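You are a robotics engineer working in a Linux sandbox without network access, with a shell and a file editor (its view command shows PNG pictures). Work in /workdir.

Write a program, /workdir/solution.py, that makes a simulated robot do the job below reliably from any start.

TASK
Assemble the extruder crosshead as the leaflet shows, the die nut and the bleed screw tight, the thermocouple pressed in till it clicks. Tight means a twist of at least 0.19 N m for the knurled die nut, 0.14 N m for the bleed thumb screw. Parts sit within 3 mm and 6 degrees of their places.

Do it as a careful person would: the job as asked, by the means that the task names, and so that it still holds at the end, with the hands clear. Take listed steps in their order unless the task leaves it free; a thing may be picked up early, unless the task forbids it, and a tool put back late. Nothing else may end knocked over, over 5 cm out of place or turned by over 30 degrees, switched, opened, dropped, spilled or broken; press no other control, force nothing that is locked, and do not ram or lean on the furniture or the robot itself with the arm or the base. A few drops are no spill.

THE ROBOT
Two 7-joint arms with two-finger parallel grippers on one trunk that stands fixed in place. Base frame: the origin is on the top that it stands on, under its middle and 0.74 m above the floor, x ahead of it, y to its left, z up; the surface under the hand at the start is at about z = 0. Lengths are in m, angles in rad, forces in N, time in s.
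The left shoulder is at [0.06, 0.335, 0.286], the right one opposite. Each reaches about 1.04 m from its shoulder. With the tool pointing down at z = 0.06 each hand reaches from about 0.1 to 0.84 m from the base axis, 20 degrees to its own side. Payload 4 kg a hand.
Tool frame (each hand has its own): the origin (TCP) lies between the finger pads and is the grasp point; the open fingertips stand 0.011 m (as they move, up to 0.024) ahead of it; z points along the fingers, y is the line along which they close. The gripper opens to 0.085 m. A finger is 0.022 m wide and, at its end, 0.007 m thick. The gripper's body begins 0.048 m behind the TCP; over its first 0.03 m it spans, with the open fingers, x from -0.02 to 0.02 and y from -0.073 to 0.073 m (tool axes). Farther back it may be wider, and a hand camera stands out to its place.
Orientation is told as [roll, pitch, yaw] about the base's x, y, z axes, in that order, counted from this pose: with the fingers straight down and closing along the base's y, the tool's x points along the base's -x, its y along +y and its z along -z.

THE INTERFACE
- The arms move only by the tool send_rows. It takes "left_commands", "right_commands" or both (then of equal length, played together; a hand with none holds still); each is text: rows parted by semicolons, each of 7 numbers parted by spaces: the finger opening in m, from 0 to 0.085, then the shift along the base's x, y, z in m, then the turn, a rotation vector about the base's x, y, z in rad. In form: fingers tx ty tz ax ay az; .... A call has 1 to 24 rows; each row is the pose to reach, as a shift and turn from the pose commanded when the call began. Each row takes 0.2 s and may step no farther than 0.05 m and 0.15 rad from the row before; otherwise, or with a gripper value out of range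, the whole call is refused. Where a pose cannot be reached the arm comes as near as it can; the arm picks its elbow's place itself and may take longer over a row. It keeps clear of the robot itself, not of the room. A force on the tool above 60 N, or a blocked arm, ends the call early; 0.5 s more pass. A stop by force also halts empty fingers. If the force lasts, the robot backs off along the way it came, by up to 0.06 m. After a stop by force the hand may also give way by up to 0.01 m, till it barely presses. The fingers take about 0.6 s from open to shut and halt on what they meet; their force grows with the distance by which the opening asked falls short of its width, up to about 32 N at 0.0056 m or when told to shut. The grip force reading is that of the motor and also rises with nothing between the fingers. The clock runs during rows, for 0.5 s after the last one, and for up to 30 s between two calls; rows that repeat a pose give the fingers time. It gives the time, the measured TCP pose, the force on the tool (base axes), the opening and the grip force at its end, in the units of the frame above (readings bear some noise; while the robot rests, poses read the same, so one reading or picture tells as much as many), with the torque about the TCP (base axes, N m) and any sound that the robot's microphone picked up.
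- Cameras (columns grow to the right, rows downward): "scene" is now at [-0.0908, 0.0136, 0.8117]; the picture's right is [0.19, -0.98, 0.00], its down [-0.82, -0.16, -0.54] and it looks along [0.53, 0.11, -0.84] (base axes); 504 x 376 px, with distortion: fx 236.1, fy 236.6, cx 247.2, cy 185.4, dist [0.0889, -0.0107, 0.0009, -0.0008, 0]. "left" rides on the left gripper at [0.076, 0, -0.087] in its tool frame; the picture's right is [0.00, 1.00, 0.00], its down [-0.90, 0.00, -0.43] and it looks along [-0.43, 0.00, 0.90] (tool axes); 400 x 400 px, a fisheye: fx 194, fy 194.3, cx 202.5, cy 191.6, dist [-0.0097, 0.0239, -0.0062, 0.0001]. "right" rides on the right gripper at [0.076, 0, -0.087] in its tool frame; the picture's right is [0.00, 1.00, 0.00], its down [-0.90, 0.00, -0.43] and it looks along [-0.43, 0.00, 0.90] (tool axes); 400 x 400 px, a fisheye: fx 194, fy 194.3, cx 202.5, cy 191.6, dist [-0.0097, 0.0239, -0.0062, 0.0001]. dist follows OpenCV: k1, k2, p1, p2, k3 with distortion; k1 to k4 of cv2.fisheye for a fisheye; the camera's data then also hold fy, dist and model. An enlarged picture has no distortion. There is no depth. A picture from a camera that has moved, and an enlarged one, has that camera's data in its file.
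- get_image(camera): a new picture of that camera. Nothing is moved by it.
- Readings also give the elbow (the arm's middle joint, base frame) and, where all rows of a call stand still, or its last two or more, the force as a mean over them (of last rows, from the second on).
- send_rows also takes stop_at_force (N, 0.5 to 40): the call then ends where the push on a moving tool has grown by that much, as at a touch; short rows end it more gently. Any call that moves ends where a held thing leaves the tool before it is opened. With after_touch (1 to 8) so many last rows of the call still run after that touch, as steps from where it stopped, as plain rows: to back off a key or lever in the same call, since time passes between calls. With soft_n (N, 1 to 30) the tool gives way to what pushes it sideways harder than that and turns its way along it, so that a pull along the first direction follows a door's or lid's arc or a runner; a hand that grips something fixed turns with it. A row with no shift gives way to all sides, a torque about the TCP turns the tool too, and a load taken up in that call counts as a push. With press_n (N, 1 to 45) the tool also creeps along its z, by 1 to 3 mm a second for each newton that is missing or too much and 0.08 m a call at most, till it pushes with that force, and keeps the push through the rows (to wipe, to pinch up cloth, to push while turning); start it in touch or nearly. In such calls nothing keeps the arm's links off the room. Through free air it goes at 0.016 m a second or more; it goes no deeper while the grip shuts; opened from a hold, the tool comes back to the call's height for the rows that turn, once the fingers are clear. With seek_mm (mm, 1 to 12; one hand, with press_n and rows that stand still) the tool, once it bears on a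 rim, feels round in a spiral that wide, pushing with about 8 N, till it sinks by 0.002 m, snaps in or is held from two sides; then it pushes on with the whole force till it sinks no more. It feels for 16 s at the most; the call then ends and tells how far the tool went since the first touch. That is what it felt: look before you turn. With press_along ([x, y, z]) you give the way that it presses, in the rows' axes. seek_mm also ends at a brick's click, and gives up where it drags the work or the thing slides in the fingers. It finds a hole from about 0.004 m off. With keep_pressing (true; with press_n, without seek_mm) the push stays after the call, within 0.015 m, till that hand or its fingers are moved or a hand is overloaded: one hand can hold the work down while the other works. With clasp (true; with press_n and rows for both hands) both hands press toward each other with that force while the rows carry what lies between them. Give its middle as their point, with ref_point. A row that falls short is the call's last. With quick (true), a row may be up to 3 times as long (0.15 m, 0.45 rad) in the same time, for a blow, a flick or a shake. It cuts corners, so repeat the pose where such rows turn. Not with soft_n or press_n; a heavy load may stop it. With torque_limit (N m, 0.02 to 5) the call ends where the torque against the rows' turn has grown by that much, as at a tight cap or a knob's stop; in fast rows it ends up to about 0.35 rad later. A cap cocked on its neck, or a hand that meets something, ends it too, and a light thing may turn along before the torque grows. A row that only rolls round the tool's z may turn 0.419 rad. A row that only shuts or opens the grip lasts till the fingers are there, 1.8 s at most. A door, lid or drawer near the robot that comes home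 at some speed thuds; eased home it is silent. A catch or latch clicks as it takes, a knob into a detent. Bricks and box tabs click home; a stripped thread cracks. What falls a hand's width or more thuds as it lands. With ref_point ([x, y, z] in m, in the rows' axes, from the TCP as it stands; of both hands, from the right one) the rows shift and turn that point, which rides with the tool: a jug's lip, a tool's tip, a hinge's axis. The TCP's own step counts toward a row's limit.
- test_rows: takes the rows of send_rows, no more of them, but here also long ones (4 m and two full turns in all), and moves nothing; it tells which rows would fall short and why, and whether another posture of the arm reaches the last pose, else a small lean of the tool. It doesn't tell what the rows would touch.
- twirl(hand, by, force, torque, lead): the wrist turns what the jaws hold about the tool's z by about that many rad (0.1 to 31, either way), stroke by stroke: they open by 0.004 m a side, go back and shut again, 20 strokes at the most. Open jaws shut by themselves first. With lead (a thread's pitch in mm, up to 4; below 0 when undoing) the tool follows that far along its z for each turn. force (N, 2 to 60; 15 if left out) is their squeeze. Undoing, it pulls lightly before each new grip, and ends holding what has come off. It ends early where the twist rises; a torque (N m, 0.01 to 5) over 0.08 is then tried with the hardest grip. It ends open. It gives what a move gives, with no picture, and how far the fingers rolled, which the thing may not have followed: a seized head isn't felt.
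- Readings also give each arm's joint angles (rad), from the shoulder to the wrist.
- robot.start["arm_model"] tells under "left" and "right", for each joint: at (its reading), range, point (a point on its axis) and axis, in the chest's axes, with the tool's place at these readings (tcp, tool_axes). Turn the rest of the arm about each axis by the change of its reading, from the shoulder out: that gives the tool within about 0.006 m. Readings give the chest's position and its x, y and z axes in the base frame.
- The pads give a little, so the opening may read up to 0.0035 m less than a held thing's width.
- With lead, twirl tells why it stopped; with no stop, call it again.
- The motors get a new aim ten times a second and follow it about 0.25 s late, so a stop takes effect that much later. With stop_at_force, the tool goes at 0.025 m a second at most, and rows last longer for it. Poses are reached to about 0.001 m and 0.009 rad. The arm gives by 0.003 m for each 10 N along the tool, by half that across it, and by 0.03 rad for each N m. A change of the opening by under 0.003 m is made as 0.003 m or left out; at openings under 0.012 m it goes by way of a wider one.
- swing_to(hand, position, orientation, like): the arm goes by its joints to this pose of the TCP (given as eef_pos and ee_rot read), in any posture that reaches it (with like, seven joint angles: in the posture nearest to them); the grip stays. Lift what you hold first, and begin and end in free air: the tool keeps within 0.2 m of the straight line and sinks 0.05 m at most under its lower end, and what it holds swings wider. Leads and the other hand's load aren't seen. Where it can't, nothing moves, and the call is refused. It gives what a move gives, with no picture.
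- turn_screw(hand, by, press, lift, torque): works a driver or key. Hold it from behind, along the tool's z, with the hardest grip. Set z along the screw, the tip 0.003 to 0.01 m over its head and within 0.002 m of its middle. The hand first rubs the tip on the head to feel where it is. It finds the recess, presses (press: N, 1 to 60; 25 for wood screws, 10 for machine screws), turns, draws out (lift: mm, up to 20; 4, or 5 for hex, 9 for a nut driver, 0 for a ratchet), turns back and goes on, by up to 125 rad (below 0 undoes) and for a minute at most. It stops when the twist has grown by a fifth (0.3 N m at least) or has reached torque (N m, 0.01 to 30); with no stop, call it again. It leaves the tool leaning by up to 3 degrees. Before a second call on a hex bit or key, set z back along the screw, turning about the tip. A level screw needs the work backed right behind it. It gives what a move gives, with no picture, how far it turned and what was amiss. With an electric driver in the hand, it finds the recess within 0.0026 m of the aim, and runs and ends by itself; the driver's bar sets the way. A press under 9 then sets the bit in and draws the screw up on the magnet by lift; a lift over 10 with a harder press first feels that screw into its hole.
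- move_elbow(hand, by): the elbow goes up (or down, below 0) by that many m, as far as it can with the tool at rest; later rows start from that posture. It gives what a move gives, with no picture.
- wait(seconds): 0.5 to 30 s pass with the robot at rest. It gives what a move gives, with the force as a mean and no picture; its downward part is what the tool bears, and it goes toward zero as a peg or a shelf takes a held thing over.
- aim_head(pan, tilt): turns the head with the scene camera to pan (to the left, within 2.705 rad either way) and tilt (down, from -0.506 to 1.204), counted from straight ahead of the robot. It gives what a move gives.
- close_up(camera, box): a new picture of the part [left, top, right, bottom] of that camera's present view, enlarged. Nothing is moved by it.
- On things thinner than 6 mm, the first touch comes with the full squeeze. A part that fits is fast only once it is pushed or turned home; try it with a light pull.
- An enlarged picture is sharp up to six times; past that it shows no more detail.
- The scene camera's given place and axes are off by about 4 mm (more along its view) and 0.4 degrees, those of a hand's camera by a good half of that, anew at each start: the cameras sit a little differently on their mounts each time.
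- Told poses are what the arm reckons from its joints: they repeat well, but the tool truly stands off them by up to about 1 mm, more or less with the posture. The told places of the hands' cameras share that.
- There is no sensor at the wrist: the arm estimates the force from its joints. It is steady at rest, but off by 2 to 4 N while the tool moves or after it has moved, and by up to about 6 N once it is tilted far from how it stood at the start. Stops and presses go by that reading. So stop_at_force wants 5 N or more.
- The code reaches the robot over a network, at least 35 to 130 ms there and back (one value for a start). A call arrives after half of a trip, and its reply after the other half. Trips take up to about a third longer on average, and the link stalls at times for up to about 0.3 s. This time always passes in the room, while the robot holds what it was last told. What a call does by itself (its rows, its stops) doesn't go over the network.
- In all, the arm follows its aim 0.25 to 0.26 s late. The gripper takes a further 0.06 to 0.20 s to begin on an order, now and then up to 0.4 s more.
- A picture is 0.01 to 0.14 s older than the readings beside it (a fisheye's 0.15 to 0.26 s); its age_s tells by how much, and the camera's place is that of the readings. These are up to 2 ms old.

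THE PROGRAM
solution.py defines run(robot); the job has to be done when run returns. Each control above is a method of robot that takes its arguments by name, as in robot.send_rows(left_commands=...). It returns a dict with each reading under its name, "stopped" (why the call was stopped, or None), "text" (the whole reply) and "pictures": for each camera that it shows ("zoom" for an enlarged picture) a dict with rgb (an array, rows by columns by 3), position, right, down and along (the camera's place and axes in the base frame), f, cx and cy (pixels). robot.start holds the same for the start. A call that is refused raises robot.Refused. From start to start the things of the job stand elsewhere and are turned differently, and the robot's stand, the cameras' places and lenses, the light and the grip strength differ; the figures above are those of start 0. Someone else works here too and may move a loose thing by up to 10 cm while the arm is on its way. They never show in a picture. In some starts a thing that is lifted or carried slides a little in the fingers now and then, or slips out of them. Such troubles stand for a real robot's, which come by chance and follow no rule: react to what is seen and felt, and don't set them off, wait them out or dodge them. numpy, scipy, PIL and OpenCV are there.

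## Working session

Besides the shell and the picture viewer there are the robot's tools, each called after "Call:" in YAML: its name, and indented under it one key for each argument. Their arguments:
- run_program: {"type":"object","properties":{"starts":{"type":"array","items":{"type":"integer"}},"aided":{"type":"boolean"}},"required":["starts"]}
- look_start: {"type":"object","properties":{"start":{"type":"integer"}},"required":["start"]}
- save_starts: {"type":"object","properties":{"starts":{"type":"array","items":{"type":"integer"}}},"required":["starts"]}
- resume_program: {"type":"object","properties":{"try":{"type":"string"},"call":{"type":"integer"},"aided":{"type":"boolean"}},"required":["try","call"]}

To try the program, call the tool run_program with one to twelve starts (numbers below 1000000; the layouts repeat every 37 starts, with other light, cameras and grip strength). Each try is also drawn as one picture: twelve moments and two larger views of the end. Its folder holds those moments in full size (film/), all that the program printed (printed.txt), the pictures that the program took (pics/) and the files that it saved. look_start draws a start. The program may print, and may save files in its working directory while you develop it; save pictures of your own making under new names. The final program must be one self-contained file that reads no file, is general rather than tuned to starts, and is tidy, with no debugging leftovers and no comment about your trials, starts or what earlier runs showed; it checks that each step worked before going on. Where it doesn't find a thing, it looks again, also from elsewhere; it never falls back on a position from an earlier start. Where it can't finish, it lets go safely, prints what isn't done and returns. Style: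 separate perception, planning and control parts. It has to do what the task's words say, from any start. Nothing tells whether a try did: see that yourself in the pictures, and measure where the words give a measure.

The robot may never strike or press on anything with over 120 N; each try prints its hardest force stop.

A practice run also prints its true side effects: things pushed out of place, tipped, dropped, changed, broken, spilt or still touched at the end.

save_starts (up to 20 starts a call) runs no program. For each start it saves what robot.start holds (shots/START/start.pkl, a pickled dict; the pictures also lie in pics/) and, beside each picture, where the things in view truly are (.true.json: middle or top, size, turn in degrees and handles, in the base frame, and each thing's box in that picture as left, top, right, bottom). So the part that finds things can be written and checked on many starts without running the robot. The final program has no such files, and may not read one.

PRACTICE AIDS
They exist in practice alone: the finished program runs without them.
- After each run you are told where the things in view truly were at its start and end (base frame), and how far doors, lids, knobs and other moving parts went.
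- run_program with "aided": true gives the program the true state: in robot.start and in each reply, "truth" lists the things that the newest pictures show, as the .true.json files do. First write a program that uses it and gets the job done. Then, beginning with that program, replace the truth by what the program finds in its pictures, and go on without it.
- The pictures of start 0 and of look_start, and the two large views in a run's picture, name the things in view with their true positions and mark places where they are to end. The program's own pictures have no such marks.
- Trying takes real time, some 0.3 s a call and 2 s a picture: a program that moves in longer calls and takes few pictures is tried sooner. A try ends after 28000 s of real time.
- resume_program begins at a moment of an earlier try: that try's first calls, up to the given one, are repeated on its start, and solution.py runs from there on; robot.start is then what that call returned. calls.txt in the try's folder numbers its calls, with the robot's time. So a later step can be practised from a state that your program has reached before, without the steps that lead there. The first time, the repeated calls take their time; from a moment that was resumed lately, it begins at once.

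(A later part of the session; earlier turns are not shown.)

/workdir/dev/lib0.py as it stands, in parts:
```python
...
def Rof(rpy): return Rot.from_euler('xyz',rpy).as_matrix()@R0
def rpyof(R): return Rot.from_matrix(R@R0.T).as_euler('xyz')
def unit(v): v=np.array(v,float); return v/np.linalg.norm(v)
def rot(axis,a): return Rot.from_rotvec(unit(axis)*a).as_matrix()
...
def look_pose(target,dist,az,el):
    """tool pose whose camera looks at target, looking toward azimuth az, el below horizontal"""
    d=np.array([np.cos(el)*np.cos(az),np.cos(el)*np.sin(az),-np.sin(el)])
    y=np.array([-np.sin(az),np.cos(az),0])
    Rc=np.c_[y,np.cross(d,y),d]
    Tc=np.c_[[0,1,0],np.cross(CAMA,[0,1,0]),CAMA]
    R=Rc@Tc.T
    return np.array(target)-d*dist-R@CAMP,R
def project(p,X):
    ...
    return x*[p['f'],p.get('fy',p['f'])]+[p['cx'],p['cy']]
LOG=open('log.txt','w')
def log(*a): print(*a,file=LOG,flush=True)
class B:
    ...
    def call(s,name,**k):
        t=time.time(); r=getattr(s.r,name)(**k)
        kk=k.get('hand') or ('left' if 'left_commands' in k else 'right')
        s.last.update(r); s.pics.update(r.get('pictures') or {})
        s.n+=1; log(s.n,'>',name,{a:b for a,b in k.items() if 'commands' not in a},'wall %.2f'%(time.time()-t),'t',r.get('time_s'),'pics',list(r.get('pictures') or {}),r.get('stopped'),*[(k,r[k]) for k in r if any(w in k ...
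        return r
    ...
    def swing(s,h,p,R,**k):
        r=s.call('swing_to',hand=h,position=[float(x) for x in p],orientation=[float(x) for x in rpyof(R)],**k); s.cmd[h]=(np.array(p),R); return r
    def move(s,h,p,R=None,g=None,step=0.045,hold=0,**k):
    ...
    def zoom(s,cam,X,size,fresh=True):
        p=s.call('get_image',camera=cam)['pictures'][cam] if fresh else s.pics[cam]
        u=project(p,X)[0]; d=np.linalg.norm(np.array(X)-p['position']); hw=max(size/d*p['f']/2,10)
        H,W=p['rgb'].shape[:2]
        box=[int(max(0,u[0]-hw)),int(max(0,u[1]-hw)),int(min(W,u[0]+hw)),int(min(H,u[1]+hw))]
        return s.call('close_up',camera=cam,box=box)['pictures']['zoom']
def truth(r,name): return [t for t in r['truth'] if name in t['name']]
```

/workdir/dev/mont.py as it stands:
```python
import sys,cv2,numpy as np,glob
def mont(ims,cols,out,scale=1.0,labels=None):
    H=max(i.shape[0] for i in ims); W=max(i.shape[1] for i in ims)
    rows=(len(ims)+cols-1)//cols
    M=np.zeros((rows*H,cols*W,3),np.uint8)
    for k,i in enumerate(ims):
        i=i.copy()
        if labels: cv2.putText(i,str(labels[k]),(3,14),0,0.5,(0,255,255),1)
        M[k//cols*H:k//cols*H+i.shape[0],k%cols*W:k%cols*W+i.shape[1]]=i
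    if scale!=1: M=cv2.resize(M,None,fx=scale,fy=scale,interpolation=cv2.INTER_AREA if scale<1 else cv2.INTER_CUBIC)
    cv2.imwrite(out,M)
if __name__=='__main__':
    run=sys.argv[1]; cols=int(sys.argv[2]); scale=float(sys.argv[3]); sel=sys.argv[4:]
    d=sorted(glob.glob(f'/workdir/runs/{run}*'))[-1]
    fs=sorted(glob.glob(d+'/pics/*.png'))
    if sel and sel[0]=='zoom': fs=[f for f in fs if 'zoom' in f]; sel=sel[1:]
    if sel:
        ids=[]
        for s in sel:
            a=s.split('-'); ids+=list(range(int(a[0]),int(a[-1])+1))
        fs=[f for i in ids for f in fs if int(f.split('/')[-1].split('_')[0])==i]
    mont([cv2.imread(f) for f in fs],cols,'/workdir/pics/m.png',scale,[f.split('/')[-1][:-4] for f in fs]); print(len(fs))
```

View /workdir/runs/006_start5/film.png

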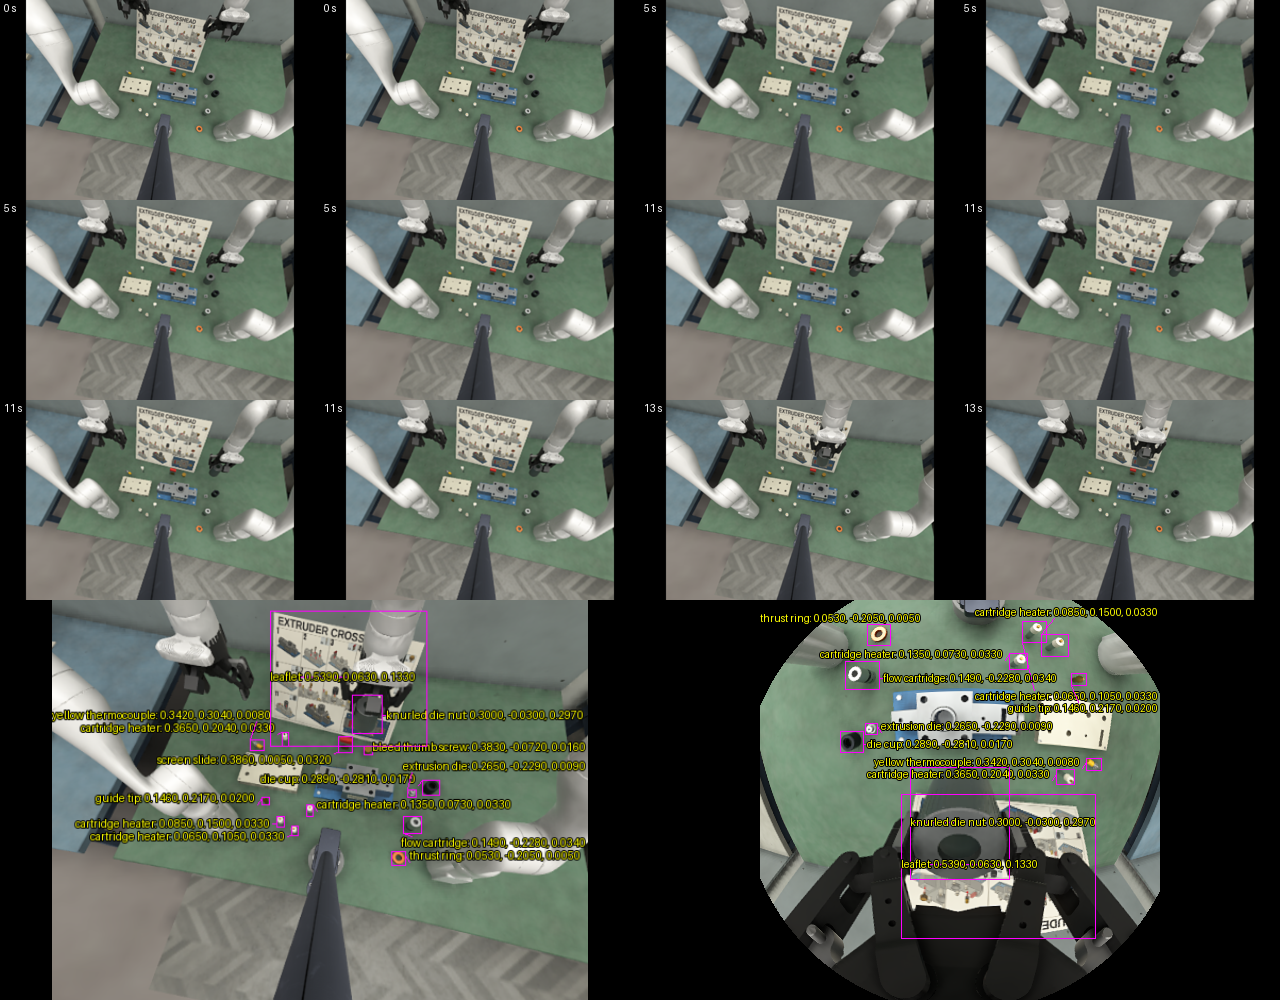

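```bash
cd /workdir; cut -c1-330 runs/006_start5/log.txt; python3 - <<'EOF'
import pickle,numpy as np
for s in [0,1,3,8,12,19]:
    S=pickle.load(open(f'shots/{s}/start.pkl','rb'))
    print(s,S['chest position'],S['head pan, tilt'],S['left_joint angles'],S['right_joint angles'],S['arm_model']['left']['point'][0],S['pictures']['scene']['position'],S['pictures']['left']['f'],S['pictures']['left']['cx'])
EOF
```

```text
1 > swing_to {'hand': 'left', 'position': [0.3, 0.3, 0.3], 'orientation': [0.0, 0.0, 0.0]} wall 4.09 t 2.9 pics [] None ('left_eef_pos', [0.2998, 0.3004, 0.3]) ('left_wrist_force', [0.7, 0.5, 0.8]) ('left_width', 0.0851) ('left_grip_force', 0.1)
2 > swing_to {'hand': 'right', 'position': [0.377, -0.232, 0.16], 'orientation': [0.0, 0.0, 0.0]} wall 2.88 t 5.1 pics [] None ('right_eef_pos', [0.3766, -0.2319, 0.1599]) ('right_wrist_force', [-0.5, -0.4, -0.3]) ('right_width', 0.0851) ('right_grip_force', 0.1)
3 > send_rows {} wall 2.24 t 6.4 pics [] None ('right_eef_pos', [0.3762, -0.2317, 0.1204]) ('right_wrist_force', [-1.3, -0.3, 0.8]) ('right_width', 0.0803) ('right_grip_force', 0.0)
4 > get_image {'camera': 'right'} wall 1.29 t None pics ['right'] None
5 > close_up {'camera': 'right', 'box': [164, 147, 240, 223]} wall 0.96 t None pics ['zoom'] None
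6 > send_rows {} wall 2.03 t 7.8 pics [] None ('right_eef_pos', [0.3764, -0.2323, 0.0546]) ('right_wrist_force', [-0.9, 0.2, 1.1]) ('right_width', 0.0801) ('right_grip_force', 0.0)
7 > send_rows {} wall 3.18 t 9.5 pics [] None ('right_eef_pos', [0.3765, -0.2316, 0.055]) ('right_wrist_force', [-0.2, 0.2, 1.0]) ('right_mean force', [-0.26, 1.08, 0.79]) ('right_width', 0.0539) ('right_grip_force', 31.7)
8 > send_rows {} wall 2.97 t 10.7 pics [] None ('right_eef_pos', [0.3766, -0.2322, 0.1599]) ('right_wrist_force', [-0.8, -0.1, -3.3]) ('right_width', 0.0539) ('right_grip_force', 31.4)
9 > swing_to {'hand': 'right', 'position': [0.3, -0.03, 0.32], 'orientation': [0.0, 0.0, 0.0]} wall 6.07 t 13.0 pics [] None ('right_eef_pos', [0.2997, -0.0298, 0.3203]) ('right_wrist_force', [0.4, 0.0, -4.2]) ('right_width', 0.0539) ('right_grip_force', 31.0)
10 > get_image {'camera': 'right'} wall 1.53 t None pics ['right'] None
11 > close_up {'camera': 'right', 'box': [144, 164, 260, 280]} wall 1.06 t None pics ['zoom'] None
0 [-0.0001, -0.0001, 0.2857] [0.195, 0.997] [-0.045, 0.265, -0.576, 1.573, 0.148, 1.346, 2.592] [-0.319, 0.271, -0.885, 1.557, 0.209, 1.412, 2.562] [0.06, 0.33, -0.1283] [-0.0908  0.0136  0.8117] 194.0 202.5
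1 [0.0, -0.0001, 0.2855] [0.293, 1.155] [0.438, 0.227, 1.051, 1.573, -0.199, 1.456, -2.519] [0.817, 0.358, 0.005, 1.203, -0.003, 1.581, 2.33] [0.06, 0.33, -0.1283] [-0.1029  0.0173  0.8014] 194.0 202.5
3 [0.0001, -0.0001, 0.2859] [0.565, 1.201] [0.799, 0.281, 1.47, 1.576, -0.278, 1.538, -2.466] [0.911, 0.457, 0.03, 1.19, -0.014, 1.492, 2.255] [0.06, 0.33, -0.1283] [-0.1124  0.0303  0.7988] 194.0 202.5
8 [0.0, 0.0, 0.2859] [-0.419, 1.201] [0.433, 0.199, -0.3, 1.426, 0.059, 1.524, 2.412] [-0.845, 0.728, -1.58, 1.695, 0.73, 1.487, 2.323] [0.06, 0.33, -0.1283] [-0.1085 -0.0229  0.7988] 194.0 202.5
12 [-0.0, -0.0001, 0.2858] [-0.354, 1.201] [0.557, 0.422, -0.091, 1.136, 0.037, 1.585, 2.503] [0.745, 0.354, 1.342, 1.564, -0.344, 1.499, -2.534] [0.06, 0.33, -0.1283] [-0.1071 -0.0195  0.7989] 194.0 202.5
19 [0.0002, 0.0002, 0.286] [0.585, 1.059] [0.11, 0.182, 0.661, 1.721, -0.115, 1.279, -2.564] [0.876, 0.419, 0.017, 1.216, -0.005, 1.506, 2.283] [0.06, 0.33, -0.1283] [-0.1047  0.0367  0.8074] 194.0 202.5
```

```bash
cd /workdir
cat > dev/kin.py <<'EOF'
def turns(axis, angle):
    """Rotation matrices about one unit axis, for an array of angles."""
    x, y, z = axis
    K = np.array([[0, -z, y], [z, 0, -x], [-y, x, 0]])
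    a = np.asarray(angle, float)[..., None, None]
    return np.eye(3) + np.sin(a) * K + (1 - np.cos(a)) * (K @ K)
EX,EY,EZ=np.eye(3)
def wrap(a): return (a+np.pi)%(2*np.pi)-np.pi
class Arm:
    def __init__(self, model, chest):
        at = np.array(model['at']); self.low, self.high = np.array(model['range']).T
        points = np.array(model['point'] + [model['tcp']]) + chest
        axes = np.array(model['axis']); tool = np.array(model['tool_axes']).T
        for j in range(6, -1, -1):
            back = turns(unit(axes[j]), -at[j])
            points[j + 1:] = points[j] + (points[j + 1:] - points[j]) @ back.T
            axes[j + 1:] = axes[j + 1:] @ back.T
            tool = back @ tool
        self.points, self.axes, self.tool = points, np.round(axes), tool
        self.sign = self.axes.sum(1)
        self.shoulder = np.array([*points[0, :2], points[1, 2]])
        self.upper, self.fore, self.hand = np.diff(points[[1, 3, 5, 7], 2])
    def forward(self, q):
        q = np.atleast_2d(q)
        R = np.broadcast_to(np.eye(3), (len(q), 3, 3)); P = np.empty((len(q), 8, 3)); A = np.empty((len(q), 7, 3))
        P[:, 0] = self.points[0]
        for j in range(7):
            A[:, j] = R @ self.axes[j]
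            R = R @ turns(self.axes[j], q[:, j])
            P[:, j + 1] = P[:, j] + R @ (self.points[j + 1] - self.points[j])
        return P, R @ self.tool, A
    def follow(self, q, p, R, steps=4):
        q = np.array(np.atleast_2d(q), float)
        for _ in range(steps):
            P, Rq, A = self.forward(q)
            e = np.c_[p - P[:, 7], Rot.from_matrix(R @ Rq.transpose(0, 2, 1)).as_rotvec()]
            J = np.concatenate([np.cross(A, P[:, 7:] - P[:, :7]), A], 2)
            d = (J @ np.linalg.solve(J.transpose(0, 2, 1) @ J + 1e-5 * np.eye(6), e[..., None]))[..., 0]
            q += d / np.maximum(1, np.abs(d).max(1) / 0.4)[:, None]
        return q, np.linalg.norm(e, axis=1)
    def postures(self, p, R, swivels=np.radians(np.arange(-90, 91, 15))):
        W = p - self.hand * R[:, 2]; D = W - self.shoulder; d = np.linalg.norm(D)
        c = (d * d - self.upper ** 2 - self.fore ** 2) / (2 * self.upper * self.fore)
        if abs(c) > 1: return np.empty((0, 7))
        q4 = np.arccos(c); D /= d
        up = unit(EZ - D * D[2]); side = np.cross(D, up)
        out = np.cos(swivels)[:, None] * up + np.sin(swivels)[:, None] * side
        b = np.arctan2(self.fore * np.sin(q4), self.upper + self.fore * c)
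        z = np.cos(b) * D + np.sin(b) * out; y = np.cross(out, D)
        U = np.stack([np.cross(y, z), y, z], 2)
        H = (U @ turns(EY, q4)).transpose(0, 2, 1) @ R @ self.tool.T
        def zyz(M, s):
            return np.c_[np.arctan2(s * M[:, 1, 2], s * M[:, 0, 2]), s * np.arccos(np.clip(M[:, 2, 2], -1, 1)), np.arctan2(s * M[:, 2, 1], -s * M[:, 2, 0])]
        q = np.vstack([np.c_[zyz(U, s), np.full(len(U), q4), zyz(H, t)] for s in (1, -1) for t in (1, -1)]) * self.sign
        return q[((q > self.low + 0.1) & (q < self.high - 0.1)).all(1)]
EOF
cat > dev/t1.py <<'EOF'
S=pickle.load(open('/workdir/shots/5/start.pkl','rb'))
np.set_printoptions(precision=4,suppress=True,linewidth=150)
for h in ('left','right'):
    a=Arm(S['arm_model'][h],np.array(S['chest position']))
    print(a.points,a.sign,a.tool,a.upper,a.fore,a.hand)
    P,R,A=a.forward(S[h+'_joint angles']); print(P[0,7],S[h+'_eef_pos'],rpyof(R[0]))
    q=a.postures(P[0,7],R[0]); print(len(q)); i=np.abs(q-S[h+'_joint angles']).sum(1).argmin(); print(q[i],S[h+'_joint angles'],a.follow(q[i],P[0,7],R[0]))
a=Arm(S['arm_model']['left'],np.array(S['chest position']))
P,R,A=a.forward([-0.065, 0.278, -1.127, 1.951, 0.756, 0.937, 1.791]); print(P[0,7],rpyof(R[0]),P[0,3])
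p,R=look_pose([0.3,-0.03,0.297],0.19,-np.pi/2,np.radians(-40)); print(p,R[:,2],a.postures(p,R))
EOF
cat dev/lib0.py dev/kin.py dev/t1.py > /tmp/t.py && (cd /tmp; python3 t.py)
```

```text
[[0.06   0.33   0.1576]
 [0.06   0.3354 0.2859]
 [0.06   0.3418 0.4964]
 [0.06   0.3354 0.7067]
 [0.0601 0.329  0.9152]
 [0.0601 0.3288 1.0211]
 [0.0601 0.3287 1.1885]
 [0.06   0.3287 1.3306]] [-1.  1.  1.  1.  1.  1.  1.] [[-1.     -0.      0.0001]
 [ 0.     -1.     -0.    ]
 [ 0.0001 -0.      1.    ]] 0.4208276931642923 0.31433532296511 0.30950033130124455
[0.4882 0.2396 0.2988] [0.4881, 0.2395, 0.2991] [-0.0002 -0.0008  0.0006]
39
[-0.5683  0.6215 -1.3587  1.4977  0.6073  1.5072  2.3538] [-0.517, 0.611, -1.26, 1.471, 0.581, 1.477, 2.4] (array([[-0.5328,  0.6507, -1.3312,  1.4705,  0.6309,  1.5067,  2.3547]]), array([0.]))
[[ 0.06   -0.33    0.1576]
 [ 0.06   -0.3354  0.2859]
 [ 0.0599 -0.3417  0.4963]
 [ 0.06   -0.3354  0.7067]
 [ 0.0599 -0.329   0.9151]
 [ 0.0599 -0.3288  1.021 ]
 [ 0.0599 -0.3287  1.1885]
 [ 0.0599 -0.3287  1.3305]] [ 1.  1. -1.  1. -1.  1. -1.] [[-1.      0.0001  0.    ]
 [-0.0001 -1.      0.0001]
 [ 0.      0.0001  1.    ]] 0.42076808996007103 0.31431744341557355 0.3095007434537884
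[ 0.4282 -0.1656  0.3019] [0.4286, -0.1653, 0.3014] [ 0.001   0.0018 -0.0022]
37
[-0.1385  0.3012 -0.7466  1.5973  0.2072  1.3261  2.5032] [-0.154, 0.333, -0.78, 1.578, 0.237, 1.33, 2.484] (array([[-0.129 ,  0.324 , -0.7409,  1.5788,  0.2213,  1.3267,  2.4996]]), array([0.]))
[0.396  0.0745 0.265 ] [-0.0009 -0.4251 -0.0857] [0.1691 0.3461 0.6921]
[0.3    0.0502 0.2701] [ 0.     -0.9686  0.2487] []
```

```bash
cd /workdir && cat > dev/e2.py <<'EOF'
def down(yaw): return Rof([0,0,yaw])
def run(robot):
    b=B(robot); T=robot.start
    arms={h:Arm(T['arm_model'][h],np.array(T['chest position'])) for h in ('left','right')}
    def go(h,poses):
        best=[]
        for p,R in poses:
            for q in arms[h].postures(np.array(p,float),R,np.radians(np.arange(-75,76,15))):
                P=arms[h].forward(q)[0][0]
                if P[2:7,2].min()<0.12 or np.hypot(P[2:7,0],P[2:7,1]).min()<0.14 or P[2:7,0].max()>0.55: continue
                best.append((np.abs(q-b.last[h+'_joint angles']).max()+0.2*np.abs(q-b.last[h+'_joint angles']).sum()-2*P[3,2],len(best),q,p,R))
        for c,_,q,p,R in sorted(best)[:40:5]:
            try:
                r=b.swing(h,p,R,like=[float(x) for x in q]); log('like',q.round(2),r[h+'_joint angles']); return True
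            except robot.Refused as e: log('refused',e)
        log('NO WAY',len(best)); return False
    def view(h,X,dist,az,el):
        p,R=look_pose(X,dist,np.radians(az),np.radians(el)); d=R@CAMA
        return go(h,[(X+rot(d,a)@(p-X),rot(d,a)@R) for a in np.arange(4)*np.pi/2])
    def show(h,t,gz,yaw,op):
        o='left' if h=='right' else 'right'; sg=1 if o=='left' else -1
        c=np.array(t['centre']); R=down(yaw); log('PART',t['name'])
        go(h,[([c[0],c[1],0.2],R)])
        b.move(h,[c[0],c[1],0.12],g=op)
        b.zoom(h,c,0.075)
        b.move(h,[c[0],c[1],gz],step=0.03)
        b.move(h,[c[0],c[1],gz],g=0.0,hold=1)
        b.move(h,[c[0],c[1],0.2])
        S=np.array([0.32,-0.03*sg,0.34]); Cc=S+[0,0,c[2]-gz]
        go(h,[(S,down(np.radians(90))),(S,down(np.radians(-90)))])
        b.zoom(h,Cc,0.08)
        if not show.ready: show.ready=view(o,Cc+[0,0,0],0.20,-sg*90,0)
        b.zoom(o,Cc,0.085)
        R2=rot(EX,sg*np.radians(55))@b.cmd[h][1]
        b.move(h,Cc+rot(EX,sg*np.radians(55))@(S-Cc),R2)
        b.zoom(o,Cc,0.075)
        go(h,[([c[0],c[1],0.2],R)])
        b.move(h,[c[0],c[1],gz+0.0005],step=0.03)
        b.move(h,[c[0],c[1],gz+0.0005],g=op,hold=1)
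        b.move(h,[c[0],c[1],0.2])
    show.ready=False
    b.swing('left',[0.3,0.3,0.3],down(0))
    for name,gz,yaw,op in [('nut',0.055,0,0.08),('cup',0.027,0.0,0.06),('extrusion',0.022,1.3,0.04),('flow',0.064,0,0.05),('slide',0.062,np.radians(84),0.04),('screw',0.034,0,0.05)]:
        show('right',truth(T,name)[0],gz,yaw,op)
    S=np.array([0.32,-0.10,0.24])
    for yaw,g in [(90,0.085),(90,0.04),(90,0.0),(0,0.0)]:
        go('right',[(S,down(np.radians(yaw)))]); b.move('right',S,g=g,hold=2)
        b.zoom('left',S+[0,0,0.08],0.26)
        b.zoom('left',S+[0,0,0.02],0.11,False)
    b.move('right',S,g=0.085,hold=2)
    b.call('get_image',camera='left')
    go('left',[([0.3,0.3,0.3],down(0))])
    go('right',[([0.3,-0.3,0.3],down(0))]); show.ready=False
    show('left',truth(T,'heater')[1],0.062,0,0.04)
    show('left',truth(T,'thermo')[0],0.021,np.radians(66),0.04)
    show('left',truth(T,'tip')[0],0.036,np.radians(-60),0.04)
    for X in ([0,0,0.1],[0,0,0.4]):
        view('left',np.array(X),0.45,200,10); b.call('get_image',camera='left')
EOF
cat dev/lib0.py dev/kin.py dev/e2.py > solution.py
```

```text
(no output)
```

Call:
run_program:
  starts: [5]
  aided: true

```text
start 5: the program ran to its end; ended at 287 s after 209 calls; force stops 0; side effects: none; picture: runs/007_start5/film.png
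truly, at the start (base frame, m): cartridge heater middle [0.135, 0.073, 0.033], turned -20.0 degrees; cartridge heater middle [0.365, 0.204, 0.033], turned 65.0 degrees; cartridge heater middle [0.085, 0.15, 0.033], turned -135.0 degrees; cartridge heater middle [0.065, 0.105, 0.033], turned 33.0 degrees; screen slide middle [0.386, 0.005, 0.032], turned -6.0 degrees; flow cartridge middle [0.149, -0.228, 0.034], turned -97.0 degrees; guide tip middle [0.146, 0.217, 0.02], turned -40.0 degrees; die cup middle [0.289, -0.281, 0.017], turned -91.0 degrees; extrusion die middle [0.265, -0.229, 0.009], turned 153.0 degrees; thrust ring middle [0.053, -0.205, 0.005], turned -162.0 degrees; knurled die nut middle [0.377, -0.232, 0.032], turned -89.0 degrees; yellow thermocouple middle [0.342, 0.304, 0.008], turned -114.0 degrees; bleed thumb screw middle [0.383, -0.072, 0.016], turned 92.0 degrees; leaflet middle [0.539, 0.063, 0.133], turned -95.0 degrees
truly, at the end (base frame, m): cartridge heater middle [0.135, 0.073, 0.033], turned -20.0 degrees; cartridge heater middle [0.365, 0.204, 0.033], turned 65.0 degrees; cartridge heater middle [0.085, 0.15, 0.033], turned -135.0 degrees; cartridge heater middle [0.065, 0.105, 0.033], turned 33.0 degrees; screen slide middle [0.387, 0.016, 0.02], turned 179.0 degrees; flow cartridge middle [0.149, -0.228, 0.034], turned -97.0 degrees; guide tip middle [0.146, 0.217, 0.02], turned -40.0 degrees; die cup middle [0.382, -0.165, 0.019], turned 5.0 degrees; extrusion die middle [0.266, -0.23, 0.009], turned 152.0 degrees; thrust ring middle [0.053, -0.205, 0.005], turned -162.0 degrees; knurled die nut middle [0.381, -0.234, 0.032], turned -95.0 degrees; yellow thermocouple middle [0.342, 0.304, 0.008], turned -38.0 degrees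; bleed thumb screw middle [0.383, -0.072, 0.016], turned 93.0 degrees; leaflet middle [0.539, 0.063, 0.133], turned -95.0 degrees
```

```bash
cd /workdir; d=runs/$(ls runs | tail -1); grep -E "refused|NO WAY|PART|like \[" $d/log.txt | grep -v ">" | head -40; python3 dev/mont.py 007 8 0.6 zoom
```

```text
PART knurled die nut
like [-0.43  0.28 -0.89  2.02  0.27  0.96  2.54] [-0.414, 0.309, -0.88, 2.002, 0.288, 0.958, 2.529]
refused it found no way there; nothing moved
like [ 1.46  0.27  0.8   1.52 -0.19  1.44  0.92] [1.408, 0.232, 0.717, 1.538, -0.154, 1.429, 0.894]
refused it found no way there; nothing moved
like [-1.99 -0.41 -1.62  2.27 -1.31  1.77 -0.67] [-2.054, -0.407, -1.628, 2.239, -1.265, 1.808, -0.668]
like [ 0.3   0.19 -0.    2.02 -0.    0.92  2.84] [0.302, 0.192, 0.005, 2.026, 0.0, 0.922, 2.847]
PART die cup
like [ 0.21 -0.03  0.    2.27 -0.    0.89  2.93] [0.154, -0.028, -0.047, 2.276, -0.003, 0.892, 2.944]
like [-1.44 -0.4  -1.9   1.52 -0.38  1.49  1.12] [-1.494, -0.424, -1.871, 1.489, -0.405, 1.527, 1.185]
refused it found no way there; nothing moved
refused it found no way there; nothing moved
refused it found no way there; nothing moved
refused it found no way there; nothing moved
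refused it found no way there; nothing moved
refused it found no way there; nothing moved
NO WAY 29
PART extrusion die
like [-0.78  0.75 -1.99  2.29  0.7   1.3   2.88] [-0.717, 0.784, -1.92, 2.258, 0.754, 1.307, 2.868]
like [-1.44 -0.4  -1.9   1.52 -0.38  1.49  1.12] [-1.491, -0.421, -1.874, 1.494, -0.398, 1.52, 1.183]
like [-0.78  0.75 -1.99  2.29  0.7   1.3   2.88] [-0.726, 0.785, -1.929, 2.265, 0.757, 1.3, 2.864]
PART flow cartridge
NO WAY 0
like [-1.44 -0.4  -1.9   1.52 -0.38  1.49  1.12] [-1.487, -0.414, -1.876, 1.497, -0.396, 1.517, 1.176]
NO WAY 0
PART screen slide
like [ 0.07  1.06 -1.66  1.6   1.06  1.63  2.91] [0.099, 1.052, -1.587, 1.571, 1.056, 1.59, 2.929]
refused it found no way there; nothing moved
like [-0.05  0.55 -1.51  1.52  0.55  1.59  0.13] [0.005, 0.55, -1.421, 1.485, 0.541, 1.569, 0.168]
refused it found no way there; nothing moved
refused it found no way there; nothing moved
refused it found no way there; nothing moved
refused it found no way there; nothing moved
NO WAY 19
PART bleed thumb screw
like [-0.16  0.87 -1.54  1.78  0.88  1.41  1.59] [-0.129, 0.869, -1.48, 1.751, 0.881, 1.388, 1.618]
like [ 0.25  0.27 -0.8   1.52  0.19  1.44  0.51] [0.267, 0.29, -0.791, 1.501, 0.208, 1.436, 0.51]
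like [ 0.67  0.36 -0.    1.78 -0.    1.    2.47] [0.637, 0.361, -0.045, 1.78, 0.019, 0.997, 2.45]
like [-0.22  0.95 -1.9   1.9   0.88  1.63  2.91] [-0.183, 0.96, -1.843, 1.874, 0.908, 1.609, 2.92]
like [-0.22  0.95 -1.9   1.9   0.88  1.63  2.91] [-0.183, 0.96, -1.843, 1.874, 0.908, 1.609, 2.92]
44
```

View /workdir/pics/m.png

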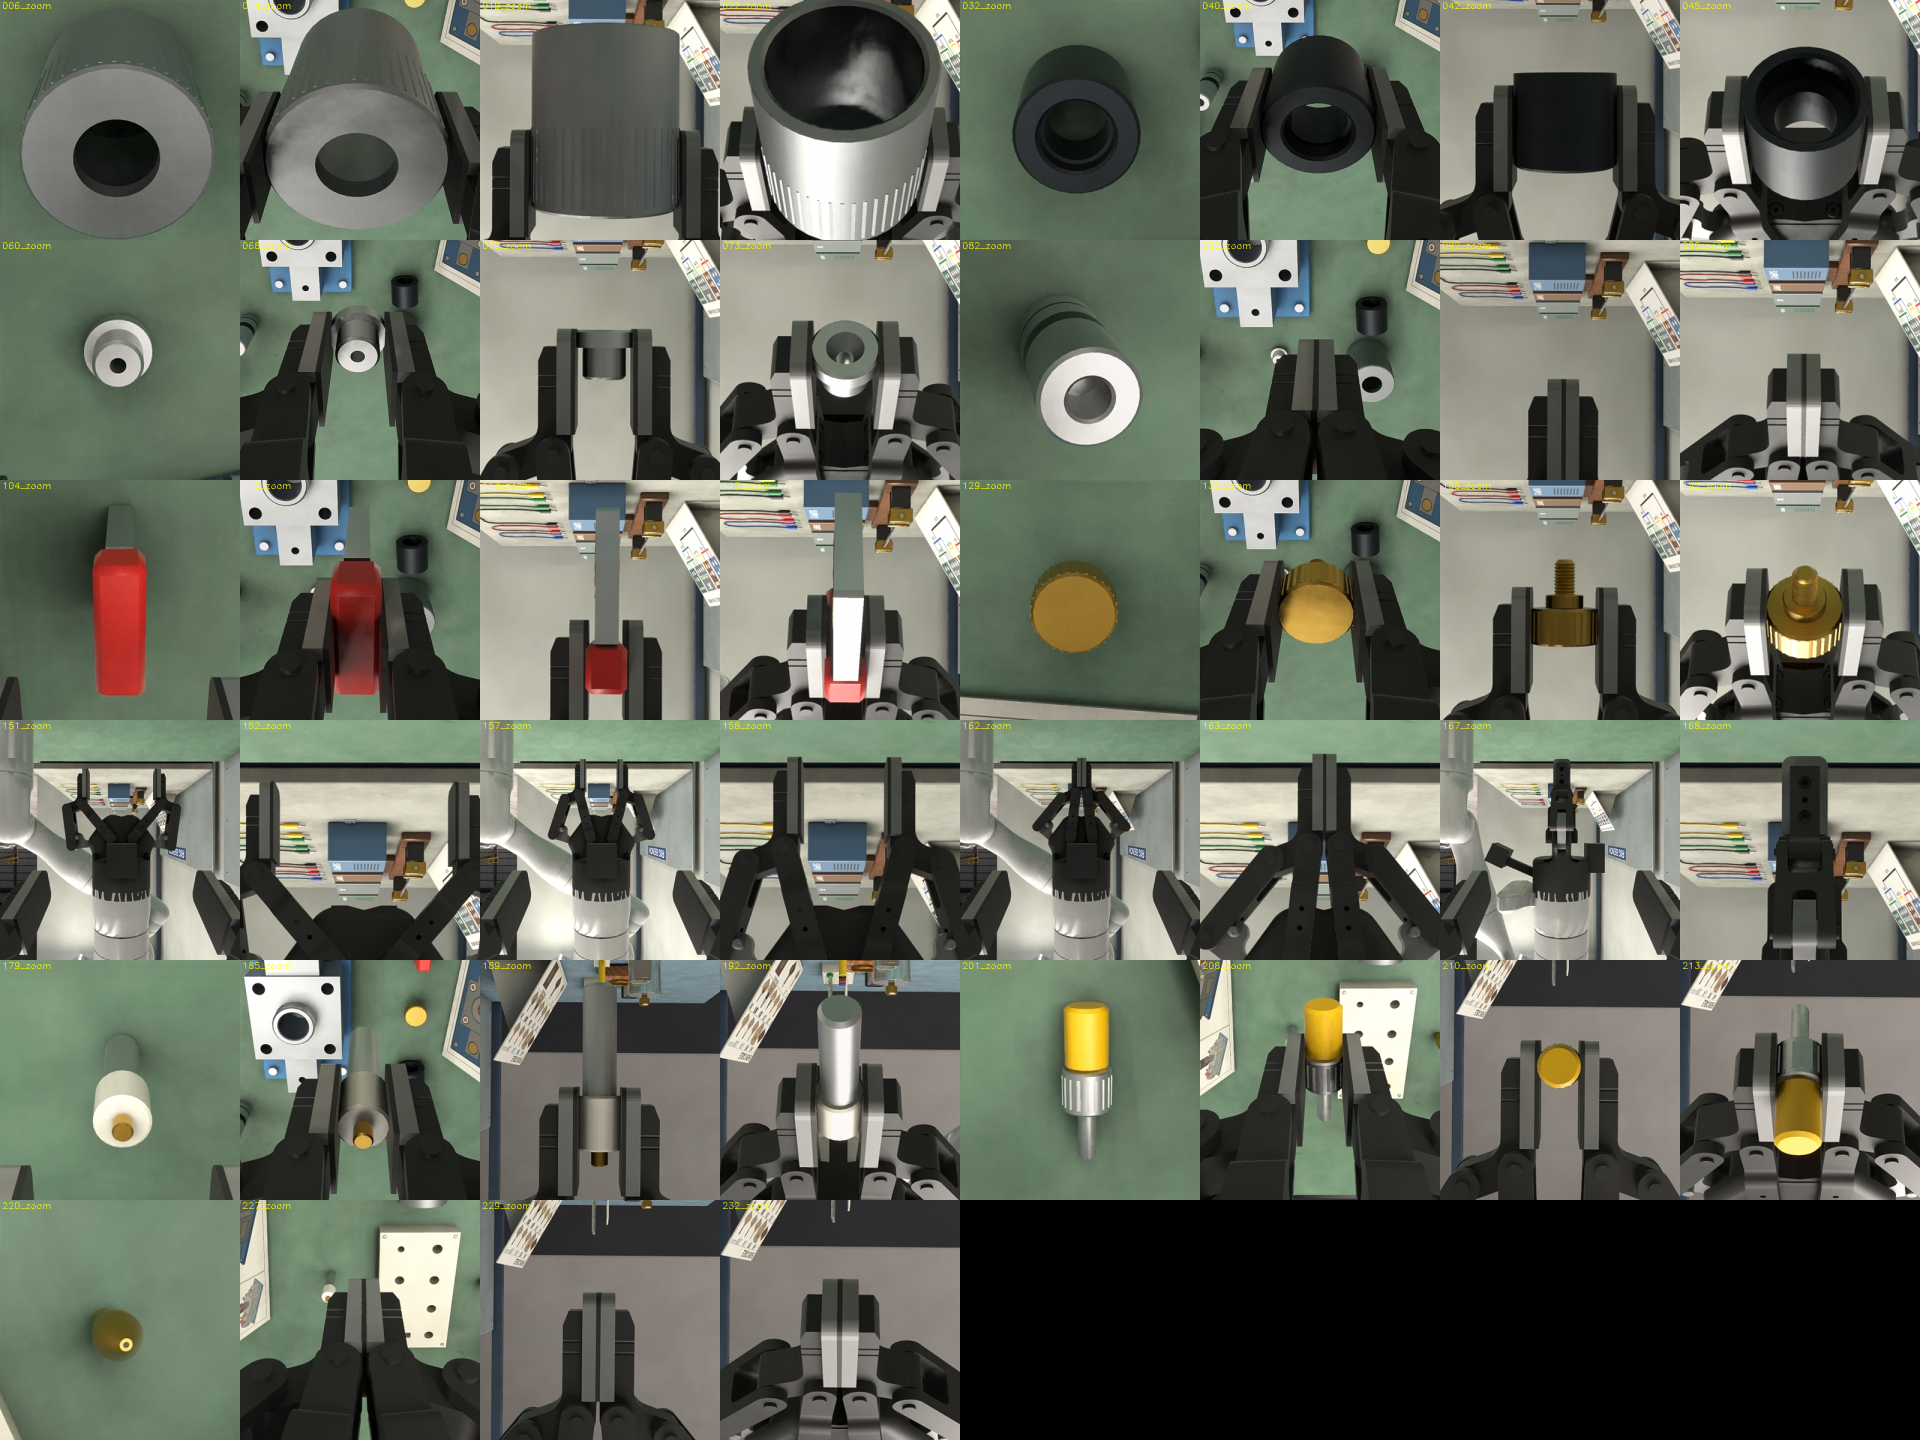

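```bash
cd /workdir && cat > dev/ana.py <<'EOF'
import sys,os,re,ast; sys.path.insert(0,'/workdir/dev')
exec(open('/workdir/dev/lib0.py').read().replace("open('log.txt','w')","sys.stdout")); exec(open('/workdir/dev/kin.py').read())
from mont import *
np.set_printoptions(precision=4,suppress=True,linewidth=170)
def load(run,n):
    f=glob.glob(f'/workdir/runs/{run}*/pics/{n:03d}_*.png')[0]
    p=json.load(open(f[:-4]+'.json')); p={k:(np.array(v) if isinstance(v,list) else v) for k,v in p.items()}
    p['rgb']=cv2.imread(f)[...,::-1]; return p
def rectify(p,o,u,v,ur,vr,s=8,grid=5,gamma=0.7):
    """mm ranges; image with v up"""
    U,V=np.meshgrid(np.arange(ur[0]*s,ur[1]*s)/s,np.arange(vr[1]*s,vr[0]*s,-1)/s)
    X=np.array(o)+(U[...,None]*np.array(u)+V[...,None]*np.array(v))/1000
    m=project(p,X.reshape(-1,3)).reshape(*U.shape,2).astype(np.float32)
    im=cv2.remap(np.ascontiguousarray(p['rgb'][...,::-1]),m,None,cv2.INTER_CUBIC)
    im=(255*(im/255.)**gamma).astype(np.uint8); ov=im.copy()
    if grid:
      for a in range(-(-ur[0]//grid)*grid,ur[1],grid):
        x=int((a-ur[0])*s); cv2.line(ov,(x,0),(x,9999),(255,255,0),1)
        if a%(2*grid)==0: cv2.putText(im,str(a),(x-6,im.shape[0]-4),0,0.4,(0,0,255),1); cv2.putText(ov,str(a),(x-6,im.shape[0]-4),0,0.4,(0,0,255),1)
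      for a in range(-(-vr[0]//grid)*grid,vr[1],grid):
        y=int((vr[1]-a)*s); cv2.line(ov,(0,y),(9999,y),(255,255,0),1)
        if a%(2*grid)==0: cv2.putText(im,str(a),(2,y+4),0,0.4,(0,0,255),1); cv2.putText(ov,str(a),(2,y+4),0,0.4,(0,0,255),1)
    return cv2.addWeighted(im,0.75,ov,0.25,0)
EOF
cat > /tmp/a.py <<'EOF'
exec(open('/workdir/dev/ana.py').read())
S=[0.32,-0.10,0.24]
ims=[rectify(load('007',n),S,[1,0,0],[0,0,1],(-100,100),(-35,215),2.4,10,0.55) for n in (151,162,167)]
mont(ims,3,'/workdir/pics/m.png')
print(load('007',151)['position'])
print([f.split('/')[-1] for f in sorted(glob.glob('/workdir/runs/007*/pics/*.png'))][-12:])
EOF
python3 /tmp/a.py; grep -n "close_up" runs/007_start5/log.txt | wc -l; ls runs/007_start5/pics | wc -l;  ls runs/007_start5/pics | head -30 | tr '\n' ' '
```

```text
[0.3194 0.1693 0.3179]
['212_right.png', '213_zoom.png', '219_left.png', '220_zoom.png', '226_left.png', '227_zoom.png', '228_right.png', '229_zoom.png', '231_right.png', '232_zoom.png', '238_left.png', '241_left.png']
44
180
000_left.json 000_left.png 000_right.json 000_right.png 000_scene.json 000_scene.png 005_right.json 005_right.png 006_zoom.json 006_zoom.png 013_right.json 013_right.png 014_zoom.json 014_zoom.png 018_left.json 018_left.png 019_zoom.json 019_zoom.png 021_left.json 021_left.png 022_zoom.json 022_zoom.png 031_right.json 031_right.png 032_zoom.json 032_zoom.png 039_right.json 039_right.png 040_zoom.json 040_zoom.png 
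```

View /workdir/pics/m.png

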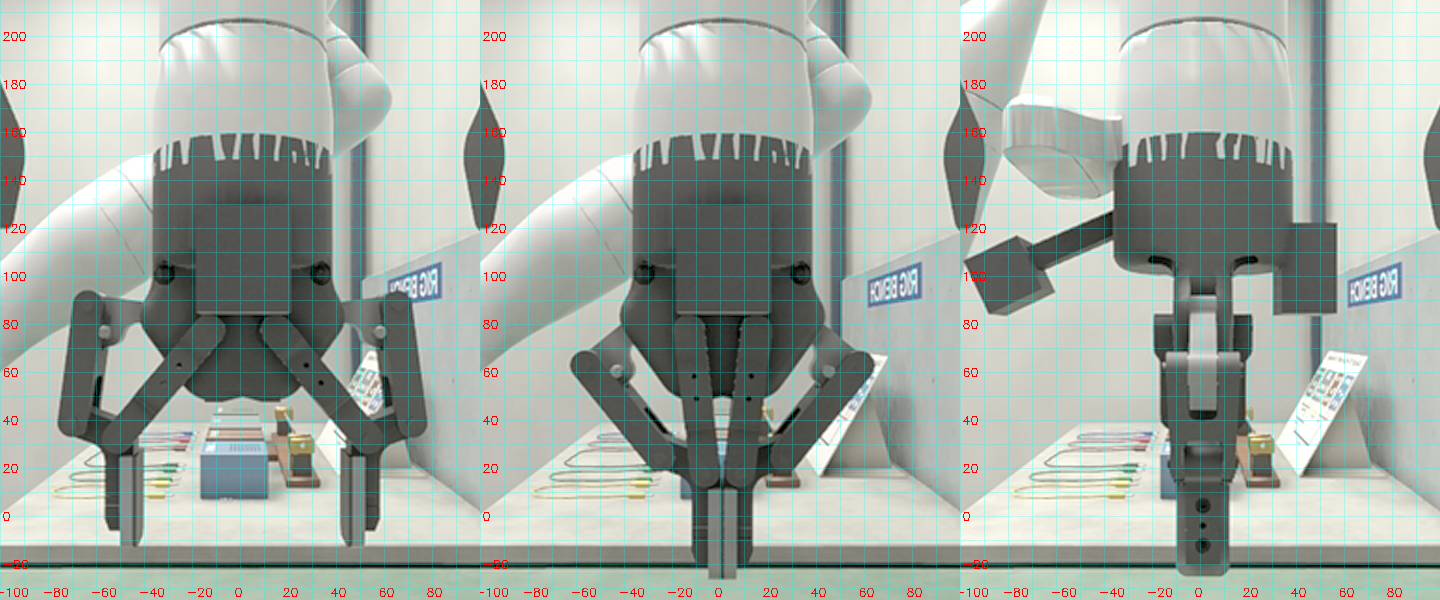

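```bash
cd /workdir && cat > /tmp/a.py <<'EOF'
exec(open('/workdir/dev/ana.py').read())
ims=[]
for n,gz,y in [(42,0.027,.03),(70,0.022,.03),(117,0.062,.03),(138,0.034,.03),(189,0.062,-.03)]:
    try: ims.append(rectify(load('007',n),[0.32,y,0.34-gz],[1,0,0],[0,0,1],(-22,22),(-6,70),9,5,0.6))
    except Exception as e: print(n,e)
mont(ims,5,'/workdir/pics/m.png')
ims=[]
for n,gz,y in [(22,0.055,.03),(45,0.027,.03),(73,0.022,.03),(141,0.034,.03),(192,0.062,-.03)]:
    sg=np.sign(y); h={22:.032,45:.017,73:.009,141:.016,192:.033}[n]
    R=rot(EX,sg*np.radians(55)); o=np.array([0.32,y,0.34-gz+h])-R@[0,0,h]
    ims.append(rectify(load('007',n),o,R@EX,R@EY,(-30,30),(-30,30),7,5,0.5))
ims.append(rectify(load('007',201),[0.342,0.304,0.008],unit([-np.sin(np.radians(-114)),np.cos(np.radians(-114)),0]),[np.cos(np.radians(-114)),np.sin(np.radians(-114)),-0.05],(-30,30),(-30,30),7))
ims+= [cv2.imread(f'/workdir/runs/007_start5/pics/{n}_left.png') for n in (238,241)]
mont(ims,4,'/workdir/pics/m2.png')
EOF
ls runs/007_start5/pics | grep zoom.png | tr '\n' ' '; python3 /tmp/a.py
```

```text
006_zoom.png 014_zoom.png 019_zoom.png 022_zoom.png 032_zoom.png 040_zoom.png 042_zoom.png 045_zoom.png 060_zoom.png 068_zoom.png 070_zoom.png 073_zoom.png 082_zoom.png 090_zoom.png 092_zoom.png 095_zoom.png 104_zoom.png 112_zoom.png 114_zoom.png 117_zoom.png 129_zoom.png 136_zoom.png 138_zoom.png 142_zoom.png 151_zoom.png 152_zoom.png 157_zoom.png 158_zoom.png 162_zoom.png 163_zoom.png 167_zoom.png 168_zoom.png 179_zoom.png 185_zoom.png 189_zoom.png 192_zoom.png 201_zoom.png 208_zoom.png 210_zoom.png 213_zoom.png 220_zoom.png 227_zoom.png 229_zoom.png 232_zoom.png 
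```

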